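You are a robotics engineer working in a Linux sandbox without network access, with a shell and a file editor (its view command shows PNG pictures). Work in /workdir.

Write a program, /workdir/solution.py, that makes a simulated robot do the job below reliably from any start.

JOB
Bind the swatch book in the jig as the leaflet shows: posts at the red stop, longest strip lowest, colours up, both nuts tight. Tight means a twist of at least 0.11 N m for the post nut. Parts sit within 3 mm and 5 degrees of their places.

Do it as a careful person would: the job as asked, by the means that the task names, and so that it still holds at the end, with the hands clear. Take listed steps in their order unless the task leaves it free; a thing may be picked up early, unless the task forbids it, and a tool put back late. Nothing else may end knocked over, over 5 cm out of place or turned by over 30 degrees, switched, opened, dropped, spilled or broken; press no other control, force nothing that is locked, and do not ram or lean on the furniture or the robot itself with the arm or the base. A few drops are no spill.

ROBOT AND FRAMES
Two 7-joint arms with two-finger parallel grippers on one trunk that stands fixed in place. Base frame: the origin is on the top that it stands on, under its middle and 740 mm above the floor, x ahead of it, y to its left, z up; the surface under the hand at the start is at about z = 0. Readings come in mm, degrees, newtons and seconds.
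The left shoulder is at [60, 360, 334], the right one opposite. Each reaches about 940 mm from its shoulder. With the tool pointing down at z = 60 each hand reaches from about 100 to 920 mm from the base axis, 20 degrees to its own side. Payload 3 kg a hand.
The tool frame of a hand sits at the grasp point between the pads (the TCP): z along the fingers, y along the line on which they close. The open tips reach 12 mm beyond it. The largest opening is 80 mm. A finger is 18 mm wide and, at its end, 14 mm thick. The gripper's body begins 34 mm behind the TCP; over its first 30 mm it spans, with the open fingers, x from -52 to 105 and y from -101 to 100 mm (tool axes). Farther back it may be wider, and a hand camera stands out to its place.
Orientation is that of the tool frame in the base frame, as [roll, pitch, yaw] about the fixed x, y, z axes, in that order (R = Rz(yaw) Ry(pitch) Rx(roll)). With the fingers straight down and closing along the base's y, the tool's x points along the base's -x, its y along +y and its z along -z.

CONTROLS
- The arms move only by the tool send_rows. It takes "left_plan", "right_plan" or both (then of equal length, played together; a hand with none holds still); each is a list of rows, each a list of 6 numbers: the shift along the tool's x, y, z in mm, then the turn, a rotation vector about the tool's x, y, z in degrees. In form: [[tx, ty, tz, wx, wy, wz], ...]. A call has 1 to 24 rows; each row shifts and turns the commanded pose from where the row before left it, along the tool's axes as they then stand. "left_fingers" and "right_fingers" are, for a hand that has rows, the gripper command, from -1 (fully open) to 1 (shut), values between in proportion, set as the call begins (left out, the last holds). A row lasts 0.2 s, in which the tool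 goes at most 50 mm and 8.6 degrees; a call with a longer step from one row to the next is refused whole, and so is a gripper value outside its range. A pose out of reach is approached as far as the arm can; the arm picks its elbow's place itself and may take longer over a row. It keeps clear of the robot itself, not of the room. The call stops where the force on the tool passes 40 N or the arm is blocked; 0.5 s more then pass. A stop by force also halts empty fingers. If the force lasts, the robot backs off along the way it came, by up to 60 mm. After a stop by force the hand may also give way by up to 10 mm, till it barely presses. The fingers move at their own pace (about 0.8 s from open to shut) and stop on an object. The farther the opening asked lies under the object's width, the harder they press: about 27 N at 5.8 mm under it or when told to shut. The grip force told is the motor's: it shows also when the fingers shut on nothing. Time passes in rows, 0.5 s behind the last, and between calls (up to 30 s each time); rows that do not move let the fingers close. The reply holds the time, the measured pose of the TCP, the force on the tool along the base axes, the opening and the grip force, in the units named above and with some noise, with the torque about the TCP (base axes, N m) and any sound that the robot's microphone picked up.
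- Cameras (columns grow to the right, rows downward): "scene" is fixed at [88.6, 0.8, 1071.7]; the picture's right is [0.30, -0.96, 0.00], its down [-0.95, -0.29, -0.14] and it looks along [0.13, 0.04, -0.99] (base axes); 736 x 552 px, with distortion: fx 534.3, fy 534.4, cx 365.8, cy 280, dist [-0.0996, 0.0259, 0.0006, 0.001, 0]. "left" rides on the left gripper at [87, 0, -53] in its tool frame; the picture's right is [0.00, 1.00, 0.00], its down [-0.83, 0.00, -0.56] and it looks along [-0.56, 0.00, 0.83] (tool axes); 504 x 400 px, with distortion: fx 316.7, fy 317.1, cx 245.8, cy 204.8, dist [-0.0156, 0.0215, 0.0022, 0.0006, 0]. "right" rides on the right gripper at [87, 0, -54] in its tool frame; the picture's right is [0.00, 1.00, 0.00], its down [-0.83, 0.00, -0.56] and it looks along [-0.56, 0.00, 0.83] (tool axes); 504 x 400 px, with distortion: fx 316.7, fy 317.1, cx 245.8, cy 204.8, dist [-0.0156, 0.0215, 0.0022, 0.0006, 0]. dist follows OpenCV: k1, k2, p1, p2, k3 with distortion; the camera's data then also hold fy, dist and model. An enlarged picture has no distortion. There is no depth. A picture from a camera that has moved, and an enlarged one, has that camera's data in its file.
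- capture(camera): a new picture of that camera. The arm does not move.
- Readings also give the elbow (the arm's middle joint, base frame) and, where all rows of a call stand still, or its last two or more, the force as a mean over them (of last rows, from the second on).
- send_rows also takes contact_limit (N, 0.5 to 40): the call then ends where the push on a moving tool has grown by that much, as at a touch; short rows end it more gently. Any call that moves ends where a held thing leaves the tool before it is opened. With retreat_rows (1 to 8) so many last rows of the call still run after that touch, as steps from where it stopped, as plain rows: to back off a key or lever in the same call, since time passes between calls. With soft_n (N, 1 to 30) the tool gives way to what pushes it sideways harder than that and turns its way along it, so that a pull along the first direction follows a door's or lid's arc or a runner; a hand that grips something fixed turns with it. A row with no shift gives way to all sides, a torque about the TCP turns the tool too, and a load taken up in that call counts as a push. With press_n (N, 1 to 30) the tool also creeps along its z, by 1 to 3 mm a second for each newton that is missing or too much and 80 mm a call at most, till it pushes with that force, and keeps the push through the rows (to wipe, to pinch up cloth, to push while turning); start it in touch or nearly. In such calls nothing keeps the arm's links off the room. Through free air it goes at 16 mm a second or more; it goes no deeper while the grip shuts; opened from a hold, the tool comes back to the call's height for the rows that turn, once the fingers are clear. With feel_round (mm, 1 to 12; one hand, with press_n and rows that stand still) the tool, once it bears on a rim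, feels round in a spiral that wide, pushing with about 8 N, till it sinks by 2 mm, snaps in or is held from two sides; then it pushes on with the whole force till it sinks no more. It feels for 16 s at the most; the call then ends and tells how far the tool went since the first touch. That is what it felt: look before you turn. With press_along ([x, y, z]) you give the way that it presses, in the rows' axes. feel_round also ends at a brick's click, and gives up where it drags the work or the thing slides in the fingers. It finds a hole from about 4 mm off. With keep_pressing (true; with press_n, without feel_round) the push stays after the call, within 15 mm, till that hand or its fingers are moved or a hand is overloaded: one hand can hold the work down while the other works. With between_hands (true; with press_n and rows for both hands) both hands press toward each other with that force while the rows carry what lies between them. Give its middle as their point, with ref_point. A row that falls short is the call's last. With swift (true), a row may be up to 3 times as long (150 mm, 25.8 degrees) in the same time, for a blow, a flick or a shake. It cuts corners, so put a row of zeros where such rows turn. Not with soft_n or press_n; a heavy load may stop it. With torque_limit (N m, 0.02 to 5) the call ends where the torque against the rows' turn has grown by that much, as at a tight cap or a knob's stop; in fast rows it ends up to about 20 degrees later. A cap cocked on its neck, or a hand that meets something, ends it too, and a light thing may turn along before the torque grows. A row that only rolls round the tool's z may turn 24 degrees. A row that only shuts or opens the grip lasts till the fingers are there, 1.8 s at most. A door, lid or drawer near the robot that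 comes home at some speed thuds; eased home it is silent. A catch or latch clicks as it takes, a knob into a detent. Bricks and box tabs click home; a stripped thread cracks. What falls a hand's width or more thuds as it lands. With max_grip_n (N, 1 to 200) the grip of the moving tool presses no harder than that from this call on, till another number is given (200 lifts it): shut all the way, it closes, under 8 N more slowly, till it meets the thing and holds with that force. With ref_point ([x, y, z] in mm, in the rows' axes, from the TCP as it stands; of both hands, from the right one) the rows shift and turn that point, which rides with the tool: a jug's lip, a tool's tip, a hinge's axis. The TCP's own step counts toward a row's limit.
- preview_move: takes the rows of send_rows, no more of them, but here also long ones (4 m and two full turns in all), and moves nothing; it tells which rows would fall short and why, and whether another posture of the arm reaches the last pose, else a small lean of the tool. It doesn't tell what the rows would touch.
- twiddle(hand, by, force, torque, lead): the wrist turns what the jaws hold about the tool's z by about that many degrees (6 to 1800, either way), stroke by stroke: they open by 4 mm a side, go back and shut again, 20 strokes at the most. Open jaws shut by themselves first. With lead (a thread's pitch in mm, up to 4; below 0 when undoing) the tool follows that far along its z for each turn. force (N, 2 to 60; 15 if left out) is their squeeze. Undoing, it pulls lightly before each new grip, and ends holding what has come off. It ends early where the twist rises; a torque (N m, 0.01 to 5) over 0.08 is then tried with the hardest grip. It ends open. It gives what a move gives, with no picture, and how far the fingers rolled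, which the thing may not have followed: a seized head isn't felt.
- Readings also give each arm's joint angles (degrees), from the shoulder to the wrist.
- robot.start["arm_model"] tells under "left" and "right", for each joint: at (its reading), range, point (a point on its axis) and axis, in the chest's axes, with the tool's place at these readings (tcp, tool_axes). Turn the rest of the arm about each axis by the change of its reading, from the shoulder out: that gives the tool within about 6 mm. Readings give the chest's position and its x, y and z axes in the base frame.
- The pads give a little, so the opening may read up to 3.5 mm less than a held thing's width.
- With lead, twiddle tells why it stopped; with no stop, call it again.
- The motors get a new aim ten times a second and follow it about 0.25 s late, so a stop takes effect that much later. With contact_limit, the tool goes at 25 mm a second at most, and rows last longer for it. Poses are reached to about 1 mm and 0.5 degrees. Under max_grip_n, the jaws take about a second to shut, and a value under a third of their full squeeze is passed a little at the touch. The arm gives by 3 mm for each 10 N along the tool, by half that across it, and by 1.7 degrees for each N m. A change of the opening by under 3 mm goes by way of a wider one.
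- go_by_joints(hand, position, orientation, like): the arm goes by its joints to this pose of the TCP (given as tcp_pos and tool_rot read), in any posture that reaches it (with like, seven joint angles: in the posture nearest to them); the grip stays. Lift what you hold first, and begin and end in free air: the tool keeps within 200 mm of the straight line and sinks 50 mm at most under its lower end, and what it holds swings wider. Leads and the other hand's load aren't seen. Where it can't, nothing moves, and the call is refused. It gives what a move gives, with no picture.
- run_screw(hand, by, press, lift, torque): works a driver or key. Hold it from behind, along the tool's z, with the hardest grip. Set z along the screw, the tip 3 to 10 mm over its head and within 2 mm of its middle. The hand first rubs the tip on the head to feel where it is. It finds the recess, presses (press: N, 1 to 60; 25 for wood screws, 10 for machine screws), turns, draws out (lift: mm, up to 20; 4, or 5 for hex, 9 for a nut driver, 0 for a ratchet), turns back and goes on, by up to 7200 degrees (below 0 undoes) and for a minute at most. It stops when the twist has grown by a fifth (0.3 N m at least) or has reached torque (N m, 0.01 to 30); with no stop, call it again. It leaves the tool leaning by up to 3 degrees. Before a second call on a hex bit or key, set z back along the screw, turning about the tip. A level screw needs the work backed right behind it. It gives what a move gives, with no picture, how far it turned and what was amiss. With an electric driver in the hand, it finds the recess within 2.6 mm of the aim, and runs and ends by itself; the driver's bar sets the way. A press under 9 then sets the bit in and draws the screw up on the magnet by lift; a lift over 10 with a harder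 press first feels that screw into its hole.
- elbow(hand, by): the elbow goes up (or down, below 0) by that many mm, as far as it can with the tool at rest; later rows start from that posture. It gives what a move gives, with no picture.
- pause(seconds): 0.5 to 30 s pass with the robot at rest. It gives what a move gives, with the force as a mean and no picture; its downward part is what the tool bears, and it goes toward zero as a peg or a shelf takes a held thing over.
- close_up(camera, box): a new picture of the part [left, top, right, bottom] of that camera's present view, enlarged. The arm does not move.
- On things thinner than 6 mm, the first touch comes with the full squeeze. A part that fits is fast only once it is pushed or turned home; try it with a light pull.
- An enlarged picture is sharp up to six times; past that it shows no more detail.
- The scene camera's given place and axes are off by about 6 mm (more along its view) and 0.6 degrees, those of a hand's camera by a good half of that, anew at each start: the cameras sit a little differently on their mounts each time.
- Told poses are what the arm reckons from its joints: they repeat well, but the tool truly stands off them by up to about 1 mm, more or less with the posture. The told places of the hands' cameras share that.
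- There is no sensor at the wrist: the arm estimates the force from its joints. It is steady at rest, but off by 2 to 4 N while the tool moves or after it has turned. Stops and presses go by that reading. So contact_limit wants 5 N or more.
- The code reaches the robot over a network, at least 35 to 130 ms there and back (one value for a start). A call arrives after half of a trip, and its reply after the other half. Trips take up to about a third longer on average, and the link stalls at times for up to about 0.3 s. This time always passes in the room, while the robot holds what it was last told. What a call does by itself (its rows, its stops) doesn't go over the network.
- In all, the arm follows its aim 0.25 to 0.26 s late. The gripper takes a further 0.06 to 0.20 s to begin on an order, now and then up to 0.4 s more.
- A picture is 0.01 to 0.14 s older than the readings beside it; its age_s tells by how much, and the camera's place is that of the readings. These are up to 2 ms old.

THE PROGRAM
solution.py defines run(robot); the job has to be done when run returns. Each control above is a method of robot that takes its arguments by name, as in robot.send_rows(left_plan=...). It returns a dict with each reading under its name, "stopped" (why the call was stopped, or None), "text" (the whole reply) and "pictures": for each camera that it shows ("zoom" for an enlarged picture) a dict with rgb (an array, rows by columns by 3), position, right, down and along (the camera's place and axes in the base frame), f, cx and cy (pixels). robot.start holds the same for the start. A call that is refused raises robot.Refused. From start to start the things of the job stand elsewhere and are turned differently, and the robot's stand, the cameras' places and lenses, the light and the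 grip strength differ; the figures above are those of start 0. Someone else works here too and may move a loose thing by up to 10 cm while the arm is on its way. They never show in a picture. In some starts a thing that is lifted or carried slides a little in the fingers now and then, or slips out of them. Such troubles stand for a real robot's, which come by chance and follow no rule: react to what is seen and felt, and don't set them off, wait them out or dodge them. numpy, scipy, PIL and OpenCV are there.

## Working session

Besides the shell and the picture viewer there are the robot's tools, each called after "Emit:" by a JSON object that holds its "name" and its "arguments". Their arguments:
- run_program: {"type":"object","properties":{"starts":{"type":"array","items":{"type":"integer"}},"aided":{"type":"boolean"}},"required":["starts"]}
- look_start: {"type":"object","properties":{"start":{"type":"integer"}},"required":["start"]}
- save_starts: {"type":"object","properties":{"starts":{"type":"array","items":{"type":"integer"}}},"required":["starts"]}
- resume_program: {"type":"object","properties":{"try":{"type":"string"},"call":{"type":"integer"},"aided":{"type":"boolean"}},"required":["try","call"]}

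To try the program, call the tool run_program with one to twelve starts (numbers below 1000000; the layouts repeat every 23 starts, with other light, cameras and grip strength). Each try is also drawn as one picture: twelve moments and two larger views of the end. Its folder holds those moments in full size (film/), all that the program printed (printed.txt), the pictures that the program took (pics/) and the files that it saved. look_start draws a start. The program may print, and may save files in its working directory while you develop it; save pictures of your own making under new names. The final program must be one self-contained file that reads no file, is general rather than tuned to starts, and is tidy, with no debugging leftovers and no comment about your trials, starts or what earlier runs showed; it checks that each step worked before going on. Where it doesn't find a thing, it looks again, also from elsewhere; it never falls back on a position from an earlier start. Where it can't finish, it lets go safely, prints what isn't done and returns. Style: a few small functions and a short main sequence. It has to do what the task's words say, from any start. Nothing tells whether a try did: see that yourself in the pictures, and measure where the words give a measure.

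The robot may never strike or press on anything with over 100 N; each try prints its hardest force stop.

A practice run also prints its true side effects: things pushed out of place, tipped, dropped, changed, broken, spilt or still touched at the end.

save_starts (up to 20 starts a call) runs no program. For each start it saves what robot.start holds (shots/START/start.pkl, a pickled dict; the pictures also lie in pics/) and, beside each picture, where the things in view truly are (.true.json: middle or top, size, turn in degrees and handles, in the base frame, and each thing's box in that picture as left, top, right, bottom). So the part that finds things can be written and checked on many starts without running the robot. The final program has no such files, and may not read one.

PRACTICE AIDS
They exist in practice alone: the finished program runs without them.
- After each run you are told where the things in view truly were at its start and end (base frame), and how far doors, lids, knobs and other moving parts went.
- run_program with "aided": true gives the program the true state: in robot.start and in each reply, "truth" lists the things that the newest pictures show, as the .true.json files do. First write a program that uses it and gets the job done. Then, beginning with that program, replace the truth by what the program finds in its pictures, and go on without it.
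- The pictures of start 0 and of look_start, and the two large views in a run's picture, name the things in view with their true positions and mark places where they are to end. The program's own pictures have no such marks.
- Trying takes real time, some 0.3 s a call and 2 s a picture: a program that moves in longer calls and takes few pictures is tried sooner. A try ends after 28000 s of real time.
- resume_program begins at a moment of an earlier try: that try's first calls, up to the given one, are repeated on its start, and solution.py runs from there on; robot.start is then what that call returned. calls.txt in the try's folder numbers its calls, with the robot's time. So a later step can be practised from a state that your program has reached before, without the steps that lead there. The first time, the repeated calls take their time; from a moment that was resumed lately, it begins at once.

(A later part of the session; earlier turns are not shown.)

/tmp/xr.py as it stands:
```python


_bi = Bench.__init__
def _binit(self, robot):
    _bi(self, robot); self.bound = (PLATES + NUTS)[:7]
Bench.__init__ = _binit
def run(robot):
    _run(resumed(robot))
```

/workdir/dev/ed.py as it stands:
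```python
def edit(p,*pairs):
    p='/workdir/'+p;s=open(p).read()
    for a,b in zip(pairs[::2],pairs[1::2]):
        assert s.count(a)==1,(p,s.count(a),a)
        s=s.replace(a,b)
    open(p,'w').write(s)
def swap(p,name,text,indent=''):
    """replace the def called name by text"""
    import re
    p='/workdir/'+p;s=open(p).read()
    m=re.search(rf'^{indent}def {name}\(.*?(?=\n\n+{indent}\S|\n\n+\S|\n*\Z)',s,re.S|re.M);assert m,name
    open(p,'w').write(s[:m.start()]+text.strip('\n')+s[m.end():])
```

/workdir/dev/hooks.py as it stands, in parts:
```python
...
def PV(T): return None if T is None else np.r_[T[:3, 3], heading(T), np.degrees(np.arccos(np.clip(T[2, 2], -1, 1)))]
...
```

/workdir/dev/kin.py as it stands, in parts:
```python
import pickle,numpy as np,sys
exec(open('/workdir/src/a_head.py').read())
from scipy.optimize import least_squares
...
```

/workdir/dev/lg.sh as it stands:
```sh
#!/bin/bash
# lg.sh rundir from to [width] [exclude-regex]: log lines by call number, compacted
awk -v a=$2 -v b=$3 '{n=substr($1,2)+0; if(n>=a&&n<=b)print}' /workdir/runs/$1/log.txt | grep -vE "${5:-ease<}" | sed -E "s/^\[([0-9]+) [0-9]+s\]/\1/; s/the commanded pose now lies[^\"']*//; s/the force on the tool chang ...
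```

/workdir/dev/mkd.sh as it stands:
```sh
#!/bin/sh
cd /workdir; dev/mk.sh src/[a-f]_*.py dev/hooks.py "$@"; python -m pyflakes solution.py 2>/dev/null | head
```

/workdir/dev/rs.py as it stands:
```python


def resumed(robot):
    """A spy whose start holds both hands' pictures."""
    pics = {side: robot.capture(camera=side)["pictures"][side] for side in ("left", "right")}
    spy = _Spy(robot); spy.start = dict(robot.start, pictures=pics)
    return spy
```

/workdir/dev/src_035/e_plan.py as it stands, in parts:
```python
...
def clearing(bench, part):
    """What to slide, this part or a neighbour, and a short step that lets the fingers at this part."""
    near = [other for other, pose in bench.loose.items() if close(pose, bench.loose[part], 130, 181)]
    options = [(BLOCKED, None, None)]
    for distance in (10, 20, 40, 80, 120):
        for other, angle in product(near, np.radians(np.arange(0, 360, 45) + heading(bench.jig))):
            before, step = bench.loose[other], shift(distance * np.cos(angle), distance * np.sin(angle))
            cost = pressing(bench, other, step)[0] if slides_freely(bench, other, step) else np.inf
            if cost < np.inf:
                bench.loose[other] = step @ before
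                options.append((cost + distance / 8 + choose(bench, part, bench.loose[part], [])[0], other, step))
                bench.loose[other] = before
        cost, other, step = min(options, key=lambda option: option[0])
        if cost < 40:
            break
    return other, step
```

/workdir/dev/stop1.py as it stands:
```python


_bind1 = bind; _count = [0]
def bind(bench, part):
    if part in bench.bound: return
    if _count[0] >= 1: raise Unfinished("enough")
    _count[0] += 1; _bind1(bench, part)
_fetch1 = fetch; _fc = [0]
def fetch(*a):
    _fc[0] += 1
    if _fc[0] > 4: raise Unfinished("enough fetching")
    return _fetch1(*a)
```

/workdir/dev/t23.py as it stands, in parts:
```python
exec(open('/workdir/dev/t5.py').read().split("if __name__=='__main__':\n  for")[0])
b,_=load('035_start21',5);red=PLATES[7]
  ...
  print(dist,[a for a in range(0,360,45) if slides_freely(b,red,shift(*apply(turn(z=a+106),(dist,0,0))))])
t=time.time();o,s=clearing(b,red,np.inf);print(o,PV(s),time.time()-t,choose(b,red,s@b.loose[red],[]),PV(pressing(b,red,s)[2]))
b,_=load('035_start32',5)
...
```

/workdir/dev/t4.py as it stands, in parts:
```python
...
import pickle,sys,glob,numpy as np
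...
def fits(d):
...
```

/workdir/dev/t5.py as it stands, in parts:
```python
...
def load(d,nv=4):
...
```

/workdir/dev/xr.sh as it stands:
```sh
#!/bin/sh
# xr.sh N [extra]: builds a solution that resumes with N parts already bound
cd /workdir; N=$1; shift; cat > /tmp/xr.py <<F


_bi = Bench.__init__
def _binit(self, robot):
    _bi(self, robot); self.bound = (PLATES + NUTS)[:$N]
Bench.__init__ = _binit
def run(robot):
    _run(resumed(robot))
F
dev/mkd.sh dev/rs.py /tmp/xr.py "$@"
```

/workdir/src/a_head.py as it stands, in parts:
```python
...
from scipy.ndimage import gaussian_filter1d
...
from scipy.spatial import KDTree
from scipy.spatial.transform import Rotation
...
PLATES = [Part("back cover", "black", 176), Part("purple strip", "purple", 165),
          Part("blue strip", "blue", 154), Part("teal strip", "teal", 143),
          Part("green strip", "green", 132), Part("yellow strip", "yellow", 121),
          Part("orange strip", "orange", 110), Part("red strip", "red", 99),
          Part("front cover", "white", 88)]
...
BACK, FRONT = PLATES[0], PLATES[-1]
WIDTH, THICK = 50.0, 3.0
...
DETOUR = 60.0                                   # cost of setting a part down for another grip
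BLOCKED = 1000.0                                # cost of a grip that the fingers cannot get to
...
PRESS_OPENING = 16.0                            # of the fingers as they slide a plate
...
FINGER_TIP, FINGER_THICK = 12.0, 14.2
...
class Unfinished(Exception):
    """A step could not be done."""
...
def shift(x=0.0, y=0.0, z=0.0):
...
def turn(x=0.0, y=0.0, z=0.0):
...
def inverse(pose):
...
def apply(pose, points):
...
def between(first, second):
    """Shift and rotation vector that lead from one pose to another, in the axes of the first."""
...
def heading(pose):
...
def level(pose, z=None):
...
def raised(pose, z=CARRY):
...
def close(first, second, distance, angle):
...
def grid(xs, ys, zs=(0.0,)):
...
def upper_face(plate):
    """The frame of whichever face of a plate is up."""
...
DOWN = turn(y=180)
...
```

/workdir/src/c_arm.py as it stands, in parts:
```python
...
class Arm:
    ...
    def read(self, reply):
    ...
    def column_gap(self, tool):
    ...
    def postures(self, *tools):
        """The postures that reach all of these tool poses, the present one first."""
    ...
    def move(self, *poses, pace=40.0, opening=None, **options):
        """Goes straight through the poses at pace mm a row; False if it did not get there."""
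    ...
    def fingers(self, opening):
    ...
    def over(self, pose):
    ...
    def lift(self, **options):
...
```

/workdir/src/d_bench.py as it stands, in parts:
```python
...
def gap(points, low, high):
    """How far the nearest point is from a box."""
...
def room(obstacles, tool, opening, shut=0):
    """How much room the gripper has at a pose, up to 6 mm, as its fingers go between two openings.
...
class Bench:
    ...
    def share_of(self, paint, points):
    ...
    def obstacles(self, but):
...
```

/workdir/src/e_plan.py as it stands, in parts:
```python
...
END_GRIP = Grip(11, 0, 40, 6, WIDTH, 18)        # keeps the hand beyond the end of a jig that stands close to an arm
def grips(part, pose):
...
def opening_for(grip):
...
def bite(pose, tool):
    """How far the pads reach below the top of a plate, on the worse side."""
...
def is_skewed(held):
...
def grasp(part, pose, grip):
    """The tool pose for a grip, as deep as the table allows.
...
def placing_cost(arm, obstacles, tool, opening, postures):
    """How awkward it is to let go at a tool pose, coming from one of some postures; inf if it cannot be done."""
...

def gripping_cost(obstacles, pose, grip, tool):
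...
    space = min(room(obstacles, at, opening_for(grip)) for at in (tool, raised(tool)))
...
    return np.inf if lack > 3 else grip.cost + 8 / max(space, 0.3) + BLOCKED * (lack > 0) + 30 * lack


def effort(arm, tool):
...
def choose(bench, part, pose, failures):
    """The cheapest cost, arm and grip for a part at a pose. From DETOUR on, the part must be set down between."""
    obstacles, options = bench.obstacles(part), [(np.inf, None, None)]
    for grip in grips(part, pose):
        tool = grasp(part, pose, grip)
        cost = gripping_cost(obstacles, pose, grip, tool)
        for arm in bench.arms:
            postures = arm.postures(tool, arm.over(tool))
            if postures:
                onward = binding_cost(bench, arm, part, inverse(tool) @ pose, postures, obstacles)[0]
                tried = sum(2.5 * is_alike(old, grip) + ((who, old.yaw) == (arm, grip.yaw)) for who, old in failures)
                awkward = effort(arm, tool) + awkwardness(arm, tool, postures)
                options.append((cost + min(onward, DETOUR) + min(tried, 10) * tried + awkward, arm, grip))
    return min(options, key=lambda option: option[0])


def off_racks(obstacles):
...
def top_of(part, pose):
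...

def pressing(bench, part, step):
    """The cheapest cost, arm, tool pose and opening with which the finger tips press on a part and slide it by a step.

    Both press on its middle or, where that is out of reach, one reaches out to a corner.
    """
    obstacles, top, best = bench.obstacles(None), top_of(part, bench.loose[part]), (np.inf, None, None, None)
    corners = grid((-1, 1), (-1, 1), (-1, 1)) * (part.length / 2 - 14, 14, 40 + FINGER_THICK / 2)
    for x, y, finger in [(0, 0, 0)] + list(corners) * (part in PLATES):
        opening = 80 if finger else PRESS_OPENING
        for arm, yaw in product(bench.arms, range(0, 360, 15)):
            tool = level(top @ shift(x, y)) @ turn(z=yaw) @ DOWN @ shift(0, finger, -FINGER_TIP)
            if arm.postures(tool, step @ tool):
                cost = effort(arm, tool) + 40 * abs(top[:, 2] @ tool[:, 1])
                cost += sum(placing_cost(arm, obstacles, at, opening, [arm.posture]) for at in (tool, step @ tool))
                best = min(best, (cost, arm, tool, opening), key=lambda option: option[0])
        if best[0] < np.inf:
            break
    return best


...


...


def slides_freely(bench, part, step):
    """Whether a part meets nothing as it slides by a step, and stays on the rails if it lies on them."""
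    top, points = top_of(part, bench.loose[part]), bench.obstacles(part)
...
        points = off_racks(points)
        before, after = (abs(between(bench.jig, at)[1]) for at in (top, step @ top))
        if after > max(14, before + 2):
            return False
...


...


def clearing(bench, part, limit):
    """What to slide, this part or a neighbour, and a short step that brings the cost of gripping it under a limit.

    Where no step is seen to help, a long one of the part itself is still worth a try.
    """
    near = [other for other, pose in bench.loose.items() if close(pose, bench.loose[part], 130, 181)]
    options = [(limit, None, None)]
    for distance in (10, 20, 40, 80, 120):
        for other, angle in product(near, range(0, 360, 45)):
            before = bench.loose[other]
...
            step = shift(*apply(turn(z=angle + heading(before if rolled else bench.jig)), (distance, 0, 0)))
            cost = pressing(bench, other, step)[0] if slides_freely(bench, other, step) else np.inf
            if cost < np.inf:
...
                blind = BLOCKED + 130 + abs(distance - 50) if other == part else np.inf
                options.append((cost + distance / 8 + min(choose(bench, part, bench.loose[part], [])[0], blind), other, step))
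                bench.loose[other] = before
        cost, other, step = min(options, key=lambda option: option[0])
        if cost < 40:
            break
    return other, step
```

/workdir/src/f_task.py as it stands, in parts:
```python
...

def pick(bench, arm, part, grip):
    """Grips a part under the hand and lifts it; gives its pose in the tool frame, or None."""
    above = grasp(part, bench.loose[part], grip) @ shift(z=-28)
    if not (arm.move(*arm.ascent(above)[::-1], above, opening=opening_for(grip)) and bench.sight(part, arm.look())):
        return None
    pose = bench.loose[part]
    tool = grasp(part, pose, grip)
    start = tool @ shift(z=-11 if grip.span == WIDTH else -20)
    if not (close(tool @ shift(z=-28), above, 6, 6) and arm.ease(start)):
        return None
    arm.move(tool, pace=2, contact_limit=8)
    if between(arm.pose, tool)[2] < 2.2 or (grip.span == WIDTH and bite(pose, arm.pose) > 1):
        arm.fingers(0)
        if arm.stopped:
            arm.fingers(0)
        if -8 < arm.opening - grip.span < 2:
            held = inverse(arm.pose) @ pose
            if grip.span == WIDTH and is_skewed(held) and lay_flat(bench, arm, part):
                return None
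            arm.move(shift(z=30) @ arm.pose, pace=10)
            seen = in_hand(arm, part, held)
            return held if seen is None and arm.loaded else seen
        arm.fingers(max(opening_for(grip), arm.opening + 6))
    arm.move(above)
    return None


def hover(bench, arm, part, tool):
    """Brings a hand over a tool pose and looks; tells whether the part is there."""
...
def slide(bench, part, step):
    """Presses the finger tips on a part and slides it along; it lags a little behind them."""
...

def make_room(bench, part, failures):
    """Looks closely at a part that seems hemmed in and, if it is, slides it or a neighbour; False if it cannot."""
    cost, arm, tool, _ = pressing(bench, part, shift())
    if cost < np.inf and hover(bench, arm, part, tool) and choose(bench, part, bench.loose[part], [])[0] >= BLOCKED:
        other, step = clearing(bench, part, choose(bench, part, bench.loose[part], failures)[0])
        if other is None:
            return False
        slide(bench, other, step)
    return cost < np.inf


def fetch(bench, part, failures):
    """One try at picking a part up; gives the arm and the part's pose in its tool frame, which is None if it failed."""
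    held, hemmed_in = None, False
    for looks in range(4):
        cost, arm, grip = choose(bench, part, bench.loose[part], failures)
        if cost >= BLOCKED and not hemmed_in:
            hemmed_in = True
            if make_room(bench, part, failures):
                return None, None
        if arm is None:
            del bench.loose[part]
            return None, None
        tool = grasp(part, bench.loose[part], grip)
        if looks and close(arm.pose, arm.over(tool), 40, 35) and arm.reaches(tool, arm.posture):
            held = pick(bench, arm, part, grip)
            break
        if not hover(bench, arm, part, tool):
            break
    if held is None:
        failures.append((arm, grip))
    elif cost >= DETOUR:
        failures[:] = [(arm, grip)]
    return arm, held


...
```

```bash
cd /workdir; cat > /tmp/e1.py <<'E'
import sys;sys.path.insert(0,'/workdir/dev');from ed import *
edit('src/a_head.py','from scipy.spatial import KDTree','from scipy.optimize import linprog\nfrom scipy.spatial import KDTree')
swap('src/e_plan.py','gripping_cost','''
def gripping_cost(obstacles, pose, grip, tool):
    """How risky a grip is; BLOCKED or more if it does not seem to work, inf if it surely does not."""
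    space = min(room(obstacles, at, opening_for(grip)) for at in (tool, raised(tool)))
    lack = max(0.3 - space, 0)
    if grip.span == WIDTH:
        lack = max(lack, (7 if grip is END_GRIP else 1.8) - bite(pose, tool), 16 * (abs(tool[:, 1] @ pose[:, 2]) - 0.33))
    return np.inf if lack > 3 else grip.cost + 8 / max(space, 0.3) + BLOCKED * (lack > 0) + 30 * lack
''')
swap('src/e_plan.py','slides_freely','''
def is_rolled(part, pose):
    return part in PLATES and abs(pose[2, 1]) > 0.1


def is_under(top, points):
    return apply(inverse(top), points)[:, 2] < -THICK


def slides_freely(bench, part, step):
    """Whether a part meets nothing as it slides by a step, and stays on the rails if it lies on them."""
    top, points = top_of(part, bench.loose[part]), bench.obstacles(part)
    rolled = is_rolled(part, top)
    if part in PLATES and top[2, 3] > 8 and not rolled:
        points = off_racks(points)
        before, after = (abs(between(bench.jig, at)[1]) for at in (top, step @ top))
        if after > max(14, before + 2):
            return False
    corner = np.array([part.length / 2, min(part.length, WIDTH) / 2 * top[2, 2], 50])
    gaps = [gap(apply(inverse(level(pose)), points[~(rolled & is_under(pose, points))]), -corner, corner)
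            for pose in (shift(*share * step[:3, 3]) @ top for share in np.linspace(0, 1, 6))]
    return min(gaps) >= min(gaps[0] - 0.5, -3 if rolled else 2)


def settled(bench, plate, pose):
    """The pose to which a plate sinks, onto the table and whatever else is under it."""
    top, points = upper_face(pose), bench.obstacles(plate)
    points = apply(inverse(level(top, 0)), points[is_under(top, points)])
    corners = grid((-0.5, 0.5), (-0.5, 0.5)) * (plate.length, WIDTH, 0)
    x, y, z = np.r_[corners, points[(abs(points) < corners[-1])[:, :2].all(1)]].T
    along, across, height = linprog((0, 0, 1), -np.c_[x, y, np.ones_like(z)], -z, bounds=(None, None)).x
    return level(top, height + THICK) @ turn(*np.degrees(np.arctan([across, -along]))) @ inverse(top) @ pose
''')
edit('src/e_plan.py','rolled = other in PLATES and is_skewed(inverse(before))','rolled = is_rolled(other, before)',
'bench.loose[other] = step @ before\n','bench.loose[other] = settled(bench, other, step @ before) if rolled else step @ before\n',
'(part.length / 2 - 18, 14,','(part.length / 2 - 14, 14,')
E
python /tmp/e1.py; dev/mkd.sh; timeout 500 python -u dev/t23.py | sed 's/np.float64//g' | cut -c1-200 | sed -n '6p;15,30p'
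```

```text
Part(name='red strip', paint='red', length=99) [ 11.2 -38.4   0.   -0.    0. ] 2.1898317337036133 ((1192.2228518406391), <__main__.Arm object at 0x7f85271ff0e0>, Grip(place=(89.5), yaw=180, lean=20, d
press inf NoneTraceback (most recent call last):
  File "/workdir/dev/t23.py", line 14, in <module>
    t=time.time();o,s=clearing(b,p,np.inf);print(o,PV(s),time.time()-t,PV(pressing(b,p,s)[2]));b.loose[p]=s@b.loose[p]
                                                                          ~~~~~~~~^^^^^^^
  File "/workdir/src/e_plan.py", line 213, in pressing
    if arm.postures(tool, step @ tool):
                          ~~~~~^~~~~~
ValueError: matmul: Input operand 0 does not have enough dimensions (has 0, gufunc core with signature (n?,k),(k,m?)->(n?,m?) requires 1)
```

```bash
cd /workdir; cat > dev/t24.py <<'E'
exec(open('/workdir/dev/t5.py').read().split("if __name__=='__main__':\n  for")[0])
b,_=load('035_start32',5);L=b.arms[0]
for p in PLATES[:8]:b.loose.pop(p,None);b.bound.append(p)
top=b.loose[FRONT]=shift(83,243,3)@turn(z=-173);ob=b.obstacles(None)
for x,y,f in grid((-1, 1), (-1, 1), (-1, 1))*(30,14,47):
  for yaw in range(0,360,5):
    tool=level(top @ shift(x, y)) @ turn(z=yaw) @ DOWN @ shift(0, f, -FINGER_TIP)
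    if L.column_gap(tool)>-3:print(x,y,f,yaw,PV(tool),round(L.column_gap(tool),1),L.postures(tool),L.postures(L.over(tool)),room(ob,shift(z=8)@tool,80,64))
E
timeout 200 python dev/t24.py | cut -c1-250; grep -o '"name": "front cover[^}]*' -r shots/9/ | head -2
```

```text
-30.0 14.0 -47.0 255 [161.  226.2  15.   82.    0. ] -3.0 [] [1, -1] 1.0000000000000036
-30.0 14.0 -47.0 260 [161.4 230.3  15.   87.    0. ] -0.7 [] [1, -1] 1.0000000000000018
-30.0 14.0 -47.0 265 [161.5 234.4  15.   92.    0. ] 1.7 [1, -1] [1, -1] 2.431502883309662
-30.0 14.0 -47.0 270 [161.1 238.5  15.   97.    0. ] 4.2 [1, -1] [1, -1] -0.46142161298391215
-30.0 14.0 -47.0 275 [160.5 242.5  15.  102.    0. ] 1.5 [1, -1] [1, -1] -6.399999999999995
-30.0 14.0 47.0 295 [ 74.6 207.9  15.  122.    0. ] -0.8 [] [-1] 2.897635628008004
-30.0 14.0 47.0 300 [ 76.9 204.5  15.  127.    0. ] 4.0 [-1] [-1] -3.2534916285546274
-30.0 14.0 47.0 305 [ 79.6 201.3  15.  132.    0. ] 2.9 [-1] [-1] -4.9999999999999964
-30.0 14.0 47.0 310 [ 82.4 198.4  15.  137.    0. ] 0.5 [-1] [-1] -4.9999999999999964
-30.0 14.0 47.0 315 [ 85.5 195.7  15.  142.    0. ] -1.9 [] [-1] -3.7336970702079526
30.0 14.0 -47.0 240 [ 98.2 207.1  15.   67.    0. ] -1.8 [] [1, -1] 5.250000000000002
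30.0 14.0 -47.0 245 [ 99.6 210.9  15.   72.    0. ] 0.6 [1, -1] [1, -1] 5.2500000000000036
30.0 14.0 -47.0 250 [100.7 214.9  15.   77.    0. ] -2.3 [] [1, -1] 5.2500000000000036
30.0 14.0 47.0 275 [  9.  215.7  15.  102.    0. ] 0.8 [-1] [-1] 5.250000000000004
30.0 14.0 47.0 280 [ 10.  211.7  15.  107.    0. ] -1.0 [] [-1] 5.250000000000004
shots/9/pics/000_scene.true.json:"name": "front cover", "centre": [83.0, 243.0, 2.0], "size": [88.0, 50.0, 3.0], "yaw": 6.0, "tilt": 0, "foot_top_z": [0.0, 3.0], "box": [308, 356, 377, 396]
shots/9/pics/000_right.true.json:"name": "front cover", "centre": [83.0, 243.0, 2.0], "size": [88.0, 50.0, 3.0], "yaw": 6.0, "tilt": 0, "foot_top_z": [0.0, 3.0]
```

```bash
cd /workdir; cat > /tmp/e1.py <<'E'
import sys;sys.path.insert(0,'/workdir/dev');from ed import *
edit('src/e_plan.py','(part.length / 2 - 14, 14, 40 + FINGER_THICK / 2)','(part.length / 2 - 12, 14, 20 + FINGER_THICK / 2)',
'opening = 80 if finger else PRESS_OPENING','opening, lean = (40, -10) if finger else (PRESS_OPENING, 0)',
'@ DOWN @ shift(0, finger, -FINGER_TIP)','@ DOWN @ turn(y=lean) @ shift(0, finger, -FINGER_TIP)',
'''                blind = BLOCKED + 130 + abs(distance - 50) if other == part else np.inf
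''','''                around = apply(level(step @ before), grid(range(-70, 71, 10), range(-70, 71, 10)))
                blind = BLOCKED + 200 - distance / 2 - 100 * bench.share_of("table", around) if other == part else np.inf
''','a long one of the part itself is still worth a try','one that takes the part towards the open table is still worth a try')
E
python /tmp/e1.py; dev/mkd.sh; timeout 500 python -u dev/t23.py | sed 's/np.float64//g' | cut -c1-200 | sed -n '6p;15,30p'
```

```text
Part(name='red strip', paint='red', length=99) [ 11.2 -38.4   0.   -0.    0. ] 2.3606531620025635 ((1192.2228518406391), <__main__.Arm object at 0x7fab8f5e70e0>, Grip(place=(89.5), yaw=180, lean=20, d
press 28.49861008447941 [143.6 234.2  14.8  97.   10. ]
Part(name='front cover', paint='white', length=88) [ 56.6 -56.6   0.   -0.    0. ] 2.558471441268921 [143.6 234.2  14.8  97.   10. ]
front cover True 73.6 left ((76.0), 180, 0, 7)
    spot [224.7  89.   15.    0.    0. ] 43.8 left (11, 0, 40, 6) 3.7
first nut True 7.5 left (11.7, 0, 0, -5)
second nut True 18.9 left (11.7, 0, 0, -5)
```

```bash
cd /workdir; cat > /tmp/e1.py <<'E'
import sys;sys.path.insert(0,'/workdir/dev');from ed import *
swap('src/e_plan.py','pressing','''
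def pressing(bench, part, step):
    """The cheapest cost, arm, tool pose and opening with which the finger tips press on a part and slide it by a step.

    Both press on its middle or, where that is out of reach, one reaches out to a corner.
    """
    obstacles, top, best = bench.obstacles(None), top_of(part, bench.loose[part]), (np.inf, None, None, None)
    others = bench.obstacles(part)
    corners = grid((-1, 1), (-1, 1), (-1, 1)) * (part.length / 2 - 12, 14, 20 + FINGER_THICK / 2)
    for x, y, finger in [(0, 0, 0)] + list(corners) * (part in PLATES):
        opening, lean = (40, -10) if finger else (PRESS_OPENING, 0)
        for arm, yaw in product(bench.arms, range(0, 360, 15)):
            tool = level(top @ shift(x, y)) @ turn(z=yaw) @ DOWN @ turn(y=lean) @ shift(0, finger, -FINGER_TIP)
            if arm.postures(tool, step @ tool) and all(room(others, shift(z=3) @ at, opening) > 0 for at in stages(tool, step)):
                cost = effort(arm, tool) + 40 * abs(top[:, 2] @ tool[:, 1])
                cost += sum(placing_cost(arm, obstacles, at, opening, [arm.posture]) for at in (tool, step @ tool))
                best = min(best, (cost, arm, tool, opening), key=lambda option: option[0])
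        if best[0] < np.inf:
            break
    return best
''')
edit('src/e_plan.py','def pressing(','''def stages(pose, step):
    return [shift(*share * step[:3, 3]) @ pose for share in np.linspace(0, 1, 6)]


def pressing(''',
'for pose in (shift(*share * step[:3, 3]) @ top for share in np.linspace(0, 1, 6))]','for pose in stages(top, step)]')
swap('src/e_plan.py','clearing','''
def clearing(bench, part, movable, slides):
    """The least cost of gripping a part after so many slides of the movable parts, with the first part and its step."""
    if slides == 0:
        return choose(bench, part, bench.loose[part], [])
    best = np.inf, None, None
    for distance in (10, 20, 40, 80, 120):
        for other, angle in product(movable, range(0, 360, 45)):
            before = bench.loose[other]
            rolled = is_rolled(other, before)
            step = shift(*apply(turn(z=angle + heading(before if rolled else bench.jig)), (distance, 0, 0)))
            cost = pressing(bench, other, step)[0] if slides_freely(bench, other, step) else np.inf
            if cost < np.inf:
                bench.loose[other] = settled(bench, other, step @ before) if rolled else step @ before
                cost += distance / 8 + clearing(bench, part, movable, slides - 1)[0]
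                bench.loose[other] = before
                best = min(best, (cost, other, step), key=lambda option: option[0])
        if best[0] < 50 * slides:
            break
    return best
''')
swap('src/f_task.py','make_room','''
def make_room(bench, part, failures):
    """Looks closely at a part that seems hemmed in and, if it is, slides it or a neighbour; False if it cannot."""
    _, arm, tool, _ = pressing(bench, part, shift())
    if not (arm and hover(bench, arm, part, tool)) or choose(bench, part, bench.loose[part], [])[0] < BLOCKED:
        return bool(arm)
    near = [other for other, pose in bench.loose.items() if close(pose, bench.loose[part], 130, 181)]
    for movable, slides in ((near, 1), ([part], 2)):
        cost, other, step = clearing(bench, part, movable, slides)
        if cost < (BLOCKED if slides == 1 else choose(bench, part, bench.loose[part], failures)[0]):
            slide(bench, other, step)
            return True
    return False
''')
E
python /tmp/e1.py; dev/mkd.sh; sed -i 's/o,s=clearing(b,red,np.inf);print(o,/print(clearing(b,red,[red],1)[0]);c,o,s=clearing(b,red,[red],2);print(c,/; s/o,s=clearing(b,p,np.inf);print(o,/c,o,s=clearing(b,p,[p],1);print(c,/' dev/t23.py; timeout 500 python -u dev/t23.py | sed 's/np.float64//g' | cut -c1-200 | sed -n '6,7p;16,30p'
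```

```text
1116.9209146401097
84.73500797520113 [-2.8  9.6  0.  -0.   0. ] 8.04734492301941 (inf, None, None) [324.2 465.3  26.8  16.2   0. ]
press 28.49861008447941 [143.6 234.2  14.8  97.   10. ]
109.04103650893082 [ 56.6 -56.6   0.   -0.    0. ] 3.714707612991333 [101.4 210.4  14.8 142.   10. ]
front cover True 73.6 left ((76.0), 180, 0, 7)
    spot [224.7  89.   15.    0.    0. ] 43.8 left (11, 0, 40, 6) 5.1
first nut True 7.5 left (11.7, 0, 0, -5)
second nut True 18.9 left (11.7, 0, 0, -5)
```

```bash
cd /workdir; sed -i 's/_fc\[0\] > 4/_fc[0] > 8/' dev/stop1.py; dev/xr.sh 7 dev/stop1.py
```

```text
(no output)
```

Emit:
{"name": "resume_program", "arguments": {"try": "035_start21", "call": 330}}

```text
start 21: the program ran to its end; ended at 757 s after 80 calls; force stops 0; side effects: none; picture: runs/040_start21/film.png
truly, at the start (base frame, mm): back cover middle [392.0, 454.0, 31.0], turned -115.0 degrees; colour strip middle [355.0, 32.0, 9.0], turned 0.0 degrees; colour strip middle [200.0, 792.0, 9.0], turned 1.0 degrees; colour strip middle [242.0, 628.0, 13.0], turned 0.0 degrees; colour strip middle [270.0, 700.0, 14.0], turned 0.0 degrees; colour strip middle [270.0, 175.0, 14.0], turned 0.0 degrees; colour strip middle [270.0, 100.0, 14.0], turned 0.0 degrees; colour strip middle [187.0, 525.0, 2.0], turned 31.0 degrees; front cover middle [270.0, 250.0, 14.0], turned 0.0 degrees; post nut middle [361.0, 239.0, 12.0], turned 14.0 degrees; post nut middle [445.0, 134.0, 12.0], turned 13.0 degrees; green ink can middle [635.0, 70.0, 46.0], turned -87.0 degrees; orange ink can middle [645.0, -65.0, 46.0], turned -80.0 degrees; thumb nut middle [400.0, -190.0, 13.0], turned 180.0 degrees; keeper bar middle [335.0, -110.0,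 15.0], turned 0.0 degrees
truly, at the end (base frame, mm): back cover middle [269.0, 401.0, 35.0], turned -90.0 degrees; colour strip middle [269.0, 406.0, 22.0], turned -90.0 degrees; colour strip middle [270.0, 411.0, 25.0], turned -90.0 degrees; colour strip middle [269.0, 417.0, 28.0], turned -90.0 degrees; colour strip middle [269.0, 423.0, 31.0], turned -90.0 degrees; colour strip middle [269.0, 428.0, 34.0], turned -90.0 degrees; colour strip middle [269.0, 434.0, 37.0], turned -90.0 degrees; colour strip middle [319.0, 549.0, 9.0], turned -82.0 degrees; front cover middle [270.0, 250.0, 14.0], turned 0.0 degrees; post nut middle [361.0, 239.0, 12.0], turned 14.0 degrees; post nut middle [445.0, 134.0, 12.0], turned 13.0 degrees; rubber wheel middle [403.0, -591.0, 22.0], turned -90.0 degrees; brush wheel middle [403.0, -511.0, 22.0], turned -90.0 degrees
Stopped at: red strip (enough fetching). Not done: red strip, front cover, first nut, second nut, tightening the nuts.
```

```bash
cd /workdir; dev/lg.sh 040_start21 14 200 150 "ease<|swing|find_part|glide|fit_part|choose" | head -70
```

```text
20 FIT sight red strip view 20 [325.02 465.21 14.65 106.23 31.74] q 0.94 moved [2.24 -3.78 0.87 1. -0.53 0.22]
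20 >> clearing red strip -> (51.9 red strip [5.59 -19.2 0. -0. 0. ])
22 slide<make_room l [325.1 464.6 31.2] [179.9 0.2 -163.7] w 16.3 q [-37 24 26 148 136 -15 -133] {cl6} ["stopped in row 10 (left hand): LIMIT; "] STOP
23 slide<make_room l [331.5 442.7 27.8] [179.6 0.1 -163.7] w 16.6 q [-30 24 24 148 136 -14 -128] {'press_n': 7} 
24 lift<slide l [330.9 442.4 88.9] [180.0 0.3 -163.8] w 16.3 q [-55 17 46 148 148 -23 -144] 
24 >> slide red strip -> None
24 >> make_room red strip -> True
26 FIT sight red strip view 26 [328.3 449.28 13.34 100.14 24.22] q 0.52 moved [2.61 -0.14 -2.74 -7.73 -5.26 -5.23]
26 >> clearing red strip -> (31.1 red strip [-4.92 39.7 0. -0. 0. ])
28 slide<make_room l [327.1 449.5 29.0] [179.7 -0.1 -173.0] w 15.7 q [-35 24 29 150 128 -15 -131] {cl6} ["stopped in row 10 (left hand): LIMIT; "] STO
29 slide<make_room l [322.0 492.1 28.9] [179.7 0.0 -172.9] w 15.4 q [-47 25 32 148 126 -17 -137] {'press_n': 7} 
30 lift<slide l [321.2 493.3 88.6] [179.8 0.0 -172.9] w 15.7 q [-70 20 53 147 140 -26 -154] 
30 >> slide red strip -> None
30 >> make_room red strip -> True
36 FIT sight red strip view 36 [322.36 486.92 13.15 94.13 25.34] q 1.00 moved [-1.05 0.37 -0.05 5.21 1.43 -2.79]
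41 FIT sight red strip view 41 [321.97 487.11 12.63 94.37 25.1 ] q 0.97 moved [0.22 -0.09 -1.08 -0.24 0.1 0.22]
41 >> clearing red strip -> (87.2 red strip [-1.53 19.94 0. -0. 0. ])
43 slide<make_room l [322.5 487.5 29.3] [-179.9 -0.2 4.4] w 16.0 q [-39 24 23 145 142 -15 24] {cl6} ["stopped in row 9 (left hand): LIMIT; "] STOP
44 slide<make_room l [320.9 509.9 28.8] [179.9 -0.1 4.4] w 16.6 q [-46 26 25 144 140 -16 20] {'press_n': 7} 
45 lift<slide l [320.4 510.7 88.3] [179.9 -0.1 4.4] w 16.0 q [-63 18 40 144 151 -25 7] 
45 >> slide red strip -> None
45 >> make_room red strip -> True
47 FIT sight red strip view 47 [320.97 500.6 12.71 95.15 25.26] q 0.99 moved [-4.93 -0.28 -0.83 0.15 0.36 0.7 ]
47 >> clearing red strip -> (26.1 red strip [-3.59 39.84 0. -0. 0. ])
50 slide<make_room l [320.9 500.7 29.5] [179.9 0.0 -174.7] w 16.0 q [-60 28 45 151 111 -21 -127] {cl6} ["stopped in row 10 (left hand): LIMIT; "] STOP
51 slide<make_room l [317.6 542.9 28.0] [-179.8 0.0 -174.6] w 16.6 q [-70 33 47 146 113 -25 -138] {'press_n': 7} 
52 lift<slide l [316.9 543.7 88.8] [179.8 -0.3 -175.0] w 16.0 q [-84 27 60 144 130 -32 -156] 
52 >> slide red strip -> None
52 >> make_room red strip -> True
55 FIT sight red strip view 55 [317.14 535.56 12.09 100.04 24.37] q 0.99 moved [-3.16 0.4 -1.92 -0.9 1.94 4.44]
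55 >> clearing red strip -> (22.4 red strip [-1.74 9.85 0. -0. 0. ])
57 slide<make_room l [317.7 535.4 28.1] [-180.0 0.3 -169.9] w 16.3 q [-52 27 27 142 138 -18 -156] {cl6} ["stopped in row 10 (left hand): LIMIT; "] STO
58 slide<make_room l [316.0 549.6 28.3] [179.9 0.3 -169.9] w 15.7 q [-55 28 28 141 136 -18 -158] {'press_n': 7} 
59 lift<slide l [315.0 549.7 87.6] [179.9 0.3 -170.0] w 16.0 q [-72 21 44 142 146 -26 -169] 
59 >> slide red strip -> None
59 >> make_room red strip -> True
61 FIT sight red strip view 61 [315.83 545.91 12.35 99.23 24.4 ] q 1.00 moved [0.15 -0.1 -0.91 0.03 -0.51 -0.74]
61 >> clearing red strip -> (19.2 red strip [8.11 -5.85 0. -0. 0. ])
63 slide<make_room l [316.0 546.2 28.6] [-180.0 -0.1 -170.8] w 16.3 q [-57 28 31 142 133 -19 -155] {cl6} ["stopped in row 10 (left hand): LIMIT; "] ST
64 slide<make_room l [327.6 537.4 24.2] [-180.0 -0.1 -170.8] w 16.3 q [-54 29 30 141 133 -19 -152] {'press_n': 7} 
65 lift<slide l [327.0 537.2 89.7] [179.9 0.0 -170.8] w 16.3 q [-71 22 47 141 144 -28 -164] 
65 >> slide red strip -> None
65 >> make_room red strip -> True
67 FIT sight red strip view 67 [317.33 545.06 11.54 99.31 23.71] q 0.98 moved [6.64 4.69 -3.84 -0.7 0.09 0.08]
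67 >> clearing red strip -> (19.2 red strip [5.83 8.12 0. -0. 0. ])
69 slide<make_room l [317.3 545.4 27.9] [-180.0 -0.1 -170.8] w 15.7 q [-58 29 33 142 130 -20 -151] {cl6} ["stopped in row 11 (left hand): LIMIT; "] ST
70 slide<make_room l [325.3 555.4 23.3] [179.9 -0.3 -170.7] w 15.4 q [-59 31 33 140 129 -21 -152] {'press_n': 7} 
71 lift<slide l [324.9 555.8 87.7] [-180.0 0.3 -170.7] w 15.7 q [-76 25 50 140 140 -29 -164] 
71 >> slide red strip -> None
71 >> make_room red strip -> True
73 FIT sight red strip view 73 [319.83 548.15 9.97 98.53 14.69] q 1.00 moved [-3.1 2.23 -4.16 -9.15 -2.29 -0.59]
73 >> make_room red strip -> True
```

```bash
cd /workdir; cat > /tmp/e1.py <<'E'
import sys;sys.path.insert(0,'/workdir/dev');from ed import *
import re
edit('src/a_head.py','from scipy.optimize import linprog\n','')
s=open('/workdir/src/e_plan.py').read();s=re.sub(r'def settled\(.*?\n\n\n','',s,flags=re.S);open('/workdir/src/e_plan.py','w').write(s)
swap('src/e_plan.py','gripping_cost','''
def gripping_cost(obstacles, pose, grip, tool):
    """How risky a grip is; BLOCKED or more if the fingers do not seem to get to it, inf if they surely do not."""
    space = min(room(obstacles, at, opening_for(grip)) for at in (tool, raised(tool)))
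    lack = max(0.3 - space, (7 if grip is END_GRIP else 1.8) - bite(pose, tool) if grip.span == WIDTH else 0, 0)
    return np.inf if lack > 3 else grip.cost + 8 / max(space, 0.3) + BLOCKED * (lack > 0) + 30 * lack
''')
edit('src/e_plan.py','settled(bench, other, step @ before) if rolled else step @ before','step @ before',
'''            rolled = is_rolled(other, before)
''','','heading(before if rolled else bench.jig)','heading(before if is_rolled(other, before) else bench.jig)',
'''def is_under(top, points):
    return apply(inverse(top), points)[:, 2] < -THICK


''','','rolled & is_under(pose, points)','rolled & (apply(inverse(pose), points)[:, 2] < -THICK)',
'''by a step, and stays on the rails if it lies on them."""
''','''by a step, and stays on the rails if it lies on them.

    It cannot be drawn down a steep slope of its own face: the fingers would slip.
    """
''',
'''    rolled = is_rolled(part, top)
''','''    rolled = is_rolled(part, top)
    if top[:3, 2] @ step[:3, 3] > 0.25 * np.linalg.norm(step[:3, 3]):
        return False
''')
edit('src/f_task.py','def pick(','''def shove(bench, arm, plate):
    """Pushes a steeply rolled plate, which would twist in a grip, off what it leans on with the open fingers."""
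    downhill, obstacles = upper_face(bench.loose[plate])[:2, 2], bench.obstacles(plate)
    step = shift(*35 * downhill / np.linalg.norm(downhill))
    for start in (shift(z=lift) @ arm.pose for lift in range(2, 40, 2)):
        if all(room(obstacles, at, arm.opening, arm.opening) > 2 for at in stages(start, step)):
            arm.move(start, step @ start, pace=4, contact_limit=10)
            break
    arm.lift()


def pick(''',
'''    if between(arm.pose, tool)[2] < 2.2 or''','''    if grip.span == WIDTH and abs(tool[:, 1] @ pose[:, 2]) > 0.32:
        shove(bench, arm, part)
        return None
    if between(arm.pose, tool)[2] < 2.2 or''')
E
python /tmp/e1.py; dev/xr.sh 7 dev/stop1.py
```

```text
(no output)
```

Emit:
{"name": "resume_program", "arguments": {"try": "035_start21", "call": 330}}

```text
start 21: the program ran to its end; ended at 744 s after 98 calls; force stops 1, the hardest at 40 N; side effects: none; picture: runs/041_start21/film.png
truly, at the start (base frame, mm): back cover middle [392.0, 454.0, 31.0], turned -115.0 degrees; colour strip middle [355.0, 32.0, 9.0], turned 0.0 degrees; colour strip middle [200.0, 792.0, 9.0], turned 1.0 degrees; colour strip middle [242.0, 628.0, 13.0], turned 0.0 degrees; colour strip middle [270.0, 700.0, 14.0], turned 0.0 degrees; colour strip middle [270.0, 175.0, 14.0], turned 0.0 degrees; colour strip middle [270.0, 100.0, 14.0], turned 0.0 degrees; colour strip middle [187.0, 525.0, 2.0], turned 31.0 degrees; front cover middle [270.0, 250.0, 14.0], turned 0.0 degrees; post nut middle [361.0, 239.0, 12.0], turned 14.0 degrees; post nut middle [445.0, 134.0, 12.0], turned 13.0 degrees; green ink can middle [635.0, 70.0, 46.0], turned -87.0 degrees; orange ink can middle [645.0, -65.0, 46.0], turned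 -80.0 degrees; thumb nut middle [400.0, -190.0, 13.0], turned 180.0 degrees; keeper bar middle [335.0, -110.0, 15.0], turned 0.0 degrees
truly, at the end (base frame, mm): back cover middle [270.0, 401.0, 35.0], turned -90.0 degrees; colour strip middle [269.0, 406.0, 21.0], turned -90.0 degrees; colour strip middle [270.0, 411.0, 24.0], turned -90.0 degrees; colour strip middle [269.0, 417.0, 27.0], turned -90.0 degrees; colour strip middle [270.0, 423.0, 30.0], turned -90.0 degrees; colour strip middle [270.0, 428.0, 33.0], turned -90.0 degrees; colour strip middle [269.0, 434.0, 36.0], turned -90.0 degrees; colour strip middle [270.0, 440.0, 39.0], turned -90.0 degrees; front cover middle [270.0, 250.0, 14.0], turned 0.0 degrees; post nut middle [361.0, 239.0, 12.0], turned 14.0 degrees; post nut middle [445.0, 134.0, 12.0], turned 13.0 degrees; rubber wheel middle [403.0, -591.0, 22.0], turned -90.0 degrees; brush wheel middle [403.0, -511.0, 22.0], turned -90.0 degrees
Stopped at: front cover (enough). Not done: front cover, first nut, second nut, tightening the nuts.
```

```bash
cd /workdir; dev/lg.sh 041_start21 14 200 130 "ease<|swing|find_part|glide|fit_part|slide|make_room" | head -70
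```

```text
20 FIT sight red strip view 20 [325.09 464.94 14.72 106.23 31.78] q 0.96 moved [1.96 -3.74 0.93 1.04 -0.5 0.23]
20 >> choose red strip -> (inf None None)
20 >> clearing red strip -> (1120.2 red strip [-11.18 38.41 0. -0. 0. ])
20 >> clearing red strip -> (1121.3 red strip [-11.18 38.41 0. -0. 0. ])
20 >> choose red strip -> (inf None None)
24 >> choose red strip -> (1116.2 left1 (33.5 180 -20 7 50.0 11.3))
26 FIT sight red strip view 26 [316.38 501.57 13.69 103.5 28.22] q 0.96 moved [-0.57 -1.46 -1.55 -3.55 -1.18 -2.37]
26 >> choose red strip -> (89.4 left1 (33.5 0 20 7 50.0 11.3))
26 >> choose red strip -> (89.4 left1 (33.5 0 20 7 50.0 11.3))
32 FIT sight red strip view 32 [316.34 501.46 13.98 103.66 27.98] q 0.99 moved [-0.09 -0.27 -0.63 -0.24 -0.06 0.13]
32 >> choose red strip -> (90.4 left0 (33.5 0 20 7 50.0 11.3))
33 pick<fetch l [311.9 524.9 41.4] [176.9 -20.5 -75.3] w 56.0 q [-42 10 7 162 43 25 27] 
34 FIT sight red strip view 34 [316.35 501.66 14.11 103.85 27.91] q 0.97 moved [0.19 -0.23 -0.3 -0.07 -0.14 0.17]
39 pick<fetch l [312.0 517.5 20.3] [177.0 -20.0 -75.2] w 56.0 q [-42 15 9 161 49 21 23] {cl8} ["stopped in row 5 (left hand): LIMI
40 shove<pick l [346.0 525.5 26.9] [177.0 -20.0 -75.1] w 56.0 q [-40 15 8 157 44 24 29] {cl10} 
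41 lift<shove l [345.8 525.7 89.9] [177.0 -20.0 -75.1] w 56.0 q [-38 1 4 160 34 33 39] 
41 >> pick left0 red strip -> None
41 >> choose red strip -> (96.1 left0 (33.5 180 -20 7 50.0 11.3))
44 FIT sight red strip view 44 [316.78 502.55 15.39 -74.9 28.18] q 0.20 moved [0.76 -0.1 1.15 -0.61 0.43 -178.9 ]
44 >> choose red strip -> (20.7 left0 (33.5 180 0 7 50.0 1.4))
45 pick<fetch l [334.9 520.0 46.7] [-167.0 -0.7 86.7] w 56.0 q [-28 9 -2 162 -21 21 -103] 
46 FIT sight red strip view 46 [328.11 502.59 8.11 86.03 13.38] q 0.99 moved [-2.58 -2.18 -1.83 0.44 0.73 -0.77]
46 >> pick left0 red strip -> None
46 >> choose red strip -> (112.4 left0 (41.5 0 20 7 50.0 10.6))
49 FIT sight red strip view 49 [328.11 502.54 8.36 85.92 13.57] q 0.98 moved [-0.05 -0.09 -0.38 0.17 0.44 -0.11]
49 >> choose red strip -> (111.0 left0 (41.5 0 20 7 50.0 10.6))
50 pick<fetch l [330.4 519.9 40.6] [177.1 -20.5 -92.7] w 56.0 q [-35 11 2 158 31 28 24] 
51 FIT sight red strip view 51 [328.3 502.67 8.02 86.15 13.45] q 0.93 moved [0.14 -0.45 -1.09 -0.1 -0.43 0.22]
56 pick<fetch l [328.8 511.7 16.0] [177.1 -19.9 -93.1] w 55.7 q [-35 16 4 158 36 24 21] {cl8} 
57 fingers<pick l [328.5 511.3 16.0] [176.7 -20.0 -92.9] w 48.3 q [-35 16 4 158 35 24 21] 
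57 >> choose red strip -> (9.6 left0 (49.5 180 0 7 50.0 0.2))
57 >> flattening left0 red strip -> ([24. 24. 0. -0. 0.] [0. 0. 20. -0. 0.])
58 lay_flat<pick l [352.7 535.0 23.6] [176.6 -20.1 -92.9] w 0.0 q [-34 17 1 153 30 28 24] {cl15} ['stopped in row 16 (left hand): 
59 fingers<let_go l [352.7 535.0 23.5] [176.6 -20.1 -92.9] w 46.4 q [-34 17 1 153 30 28 24] 
60 lift<let_go l [352.2 534.8 90.5] [176.6 -20.1 -92.9] w 46.4 q [-33 4 -2 156 23 38 32] 
60 >> lay_flat left0 red strip -> True
60 >> pick left0 red strip -> None
60 >> choose red strip -> (15.1 left0 (57.5 180 0 7 50.0 1.1))
63 FIT sight red strip view 63 [344.7 521.88 2.52 84.42 0.24] q 0.99 moved [-5. 7.48 -0.48 -0.2 -0.15 -1.72]
63 >> choose red strip -> (20.7 left0 (57.5 180 0 7 50.0 1.1))
64 pick<fetch l [344.1 513.6 39.6] [179.8 -0.2 84.7] w 56.0 q [-26 11 0 167 5 1 -128] 
65 FIT sight red strip view 65 [344.83 521.36 2.53 84.4 0.05] q 0.93 moved [-0.51 -0.18 -0.68 0.24 0.12 -0.02]
70 pick<fetch l [344.6 513.2 11.9] [-179.9 0.1 84.3] w 56.0 q [-28 18 1 165 5 -4 -128] {cl8} [ 'stopped in row 6 (left hand): the 
71 fingers<pick l [344.4 513.2 12.1] [-179.8 0.1 84.3] w 49.0 q [-28 18 1 165 5 -3 -128] [] 
72 pick<fetch l [344.5 513.4 42.2] [-179.8 0.1 84.3] w 49.0 q [-26 10 -1 167 4 2 -127] [] 
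73 FIT in_hand red strip view 73 [345.29 521.28 32.58 84.3 0.36] q 0.95 moved [-0.24 -0.38 -0.56 0.32 -0.01 -0.1 ]
73 >> pick left0 red strip -> [7.94 0.04 9.61 -180. 179.78]
81 FIT in_hand red strip view 81 [323.14 417.57 73.18 89.77 3.71] q 0.92 moved [0. -0. -2.06 -0.29 3.46 -0.14]
81 FIT note_book view 81 [269.05 400.51 18.99 89.82 0.01] q 0.77 moved [4.95 1.05 -0.01 0.01 0.01 -0.02]
81 FIT note_book view 81 [269.11 400.48 18.94 89.82 0.02] q 0.63 moved [-0.03 -0.07 -0.05 0. 0. 0.01]
81 >> look_at_book left-1 red strip -> [7.95 0.03 11.66 -179.87 176.69]
86 thread<deliver l [269.3 430.1 60.7] [-179.7 -3.1 90.2] w 49.0 q [24 14 -53 161 -136 -12 19] {cl8} [] 
87 FIT in_hand red strip view 87 [269.34 438.69 49.57 90. 0.36] q 0.78 moved [0.03 -0.1 0.09 0.17 -0.11 -0.08]
88 thread<deliver l [269.6 430.6 52.0] [179.8 -3.3 89.7] w 49.0 q [14 14 -45 162 -132 -9 13] {cl12} [] 
88 >> thread left-1 red strip -> True
89 fingers<let_go l [269.7 430.6 52.0] [179.8 -3.3 89.7] w 58.2 q [14 14 -45 162 -132 -9 13] [] 
90 lift<let_go l [268.8 430.5 89.5] [179.8 -3.4 89.7] w 58.2 q [49 13 -75 160 -148 -17 33] [] 
91 lift<deliver l [269.0 429.9 90.0] [179.8 -3.4 89.7] w 80.0 q [50 13 -76 160 -148 -18 34] [] 
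92 FIT sight red strip view 92 [269.63 440. 41.11 89.63 0.66] q 0.88 moved [1.03 -0.4 1.16 0.25 -0.61 -0.2 ]
92 >> bind red strip -> None
```

```bash
cd /workdir; cat > /tmp/e1.py <<'E'
import sys;sys.path.insert(0,'/workdir/dev');from ed import *
edit('src/e_plan.py','''[(np.inf, None, None)]
    for grip in grips(part, pose):''','''[(np.inf, None, None)]
    failures = [(arm, grip) for arm, grip, where in failures if close(where, pose, 12, 10)]
    for grip in grips(part, pose):''')
edit('src/f_task.py','''    if held is None:
        failures.append((arm, grip))
    elif cost >= DETOUR:
        failures[:] = [(arm, grip)]
''','''    if held is None or cost >= DETOUR:
        failures.append((arm, grip, pose))
''','''        tool = grasp(part, bench.loose[part], grip)
        if looks''','''        pose = bench.loose[part]
        tool = grasp(part, pose, grip)
        if looks''')
E
python /tmp/e1.py; dev/xr.sh 1
```

```text
(no output)
```

```bash
cd /workdir; cat > dev/skip.py <<'E'


_bind1 = bind
def bind(bench, part):
    if part not in bench.bound: _bind1(bench, part)
_fetch1 = fetch; _fc = {}
def fetch(b, p, f):
    _fc[p] = _fc.get(p, 0) + 1
    if _fc[p] > 7: raise Unfinished("enough fetching")
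    return _fetch1(b, p, f)
E
dev/xr.sh 1 dev/skip.py
```

```text
(no output)
```

Emit:
{"name": "resume_program", "arguments": {"try": "035_start32", "call": 58}}

```text
start 32: the program ran to its end; ended at 587 s after 159 calls; force stops 0; side effects: none; picture: runs/042_start32/film.png
truly, at the start (base frame, mm): back cover middle [353.0, 261.0, 28.0], turned -60.0 degrees; colour strip middle [182.0, -58.0, 12.0], turned 11.0 degrees; colour strip middle [181.0, 735.0, 12.0], turned 3.0 degrees; colour strip middle [220.0, 575.0, 14.0], turned 0.0 degrees; colour strip middle [216.0, 644.0, 14.0], turned -2.0 degrees; colour strip middle [216.0, 131.0, 14.0], turned -2.0 degrees; colour strip middle [220.0, 50.0, 14.0], turned 0.0 degrees; colour strip middle [220.0, 500.0, 14.0], turned 0.0 degrees; post nut middle [330.0, 130.0, 12.0], turned 137.0 degrees; post nut middle [444.0, 116.0, 12.0], turned 131.0 degrees; green ink can middle [585.0, 20.0, 46.0], turned -87.0 degrees; orange ink can middle [595.0, -115.0, 46.0], turned -80.0 degrees; leaflet middle [562.0, 361.0, 133.0], turned -90.0 degrees; keeper bar middle [285.0, -160.0, 15.0], turned 0.0 degrees; thumb nut middle [350.0, -240.0, 13.0], turned 180.0 degrees
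truly, at the end (base frame, mm): back cover middle [220.0, 351.0, 35.0], turned -90.0 degrees; colour strip middle [214.0, -29.0, 14.0], turned 0.0 degrees; colour strip middle [181.0, 735.0, 12.0], turned 3.0 degrees; colour strip middle [220.0, 575.0, 14.0], turned 0.0 degrees; colour strip middle [216.0, 644.0, 14.0], turned -2.0 degrees; colour strip middle [216.0, 131.0, 14.0], turned -2.0 degrees; colour strip middle [220.0, 50.0, 14.0], turned 0.0 degrees; colour strip middle [220.0, 500.0, 14.0], turned 0.0 degrees; post nut middle [330.0, 130.0, 12.0], turned 137.0 degrees; post nut middle [444.0, 116.0, 12.0], turned 131.0 degrees; rubber wheel middle [353.0, -641.0, 22.0], turned -90.0 degrees; brush wheel middle [353.0, -561.0, 22.0], turned -90.0 degrees; leaflet middle [554.0, -440.0, 133.0], turned -90.0 degrees
Stopped at: purple strip (enough fetching). Not done: purple strip, blue strip, teal strip, green strip, yellow strip, orange strip, red strip, front cover, first nut, second nut, tightening the nuts.
```

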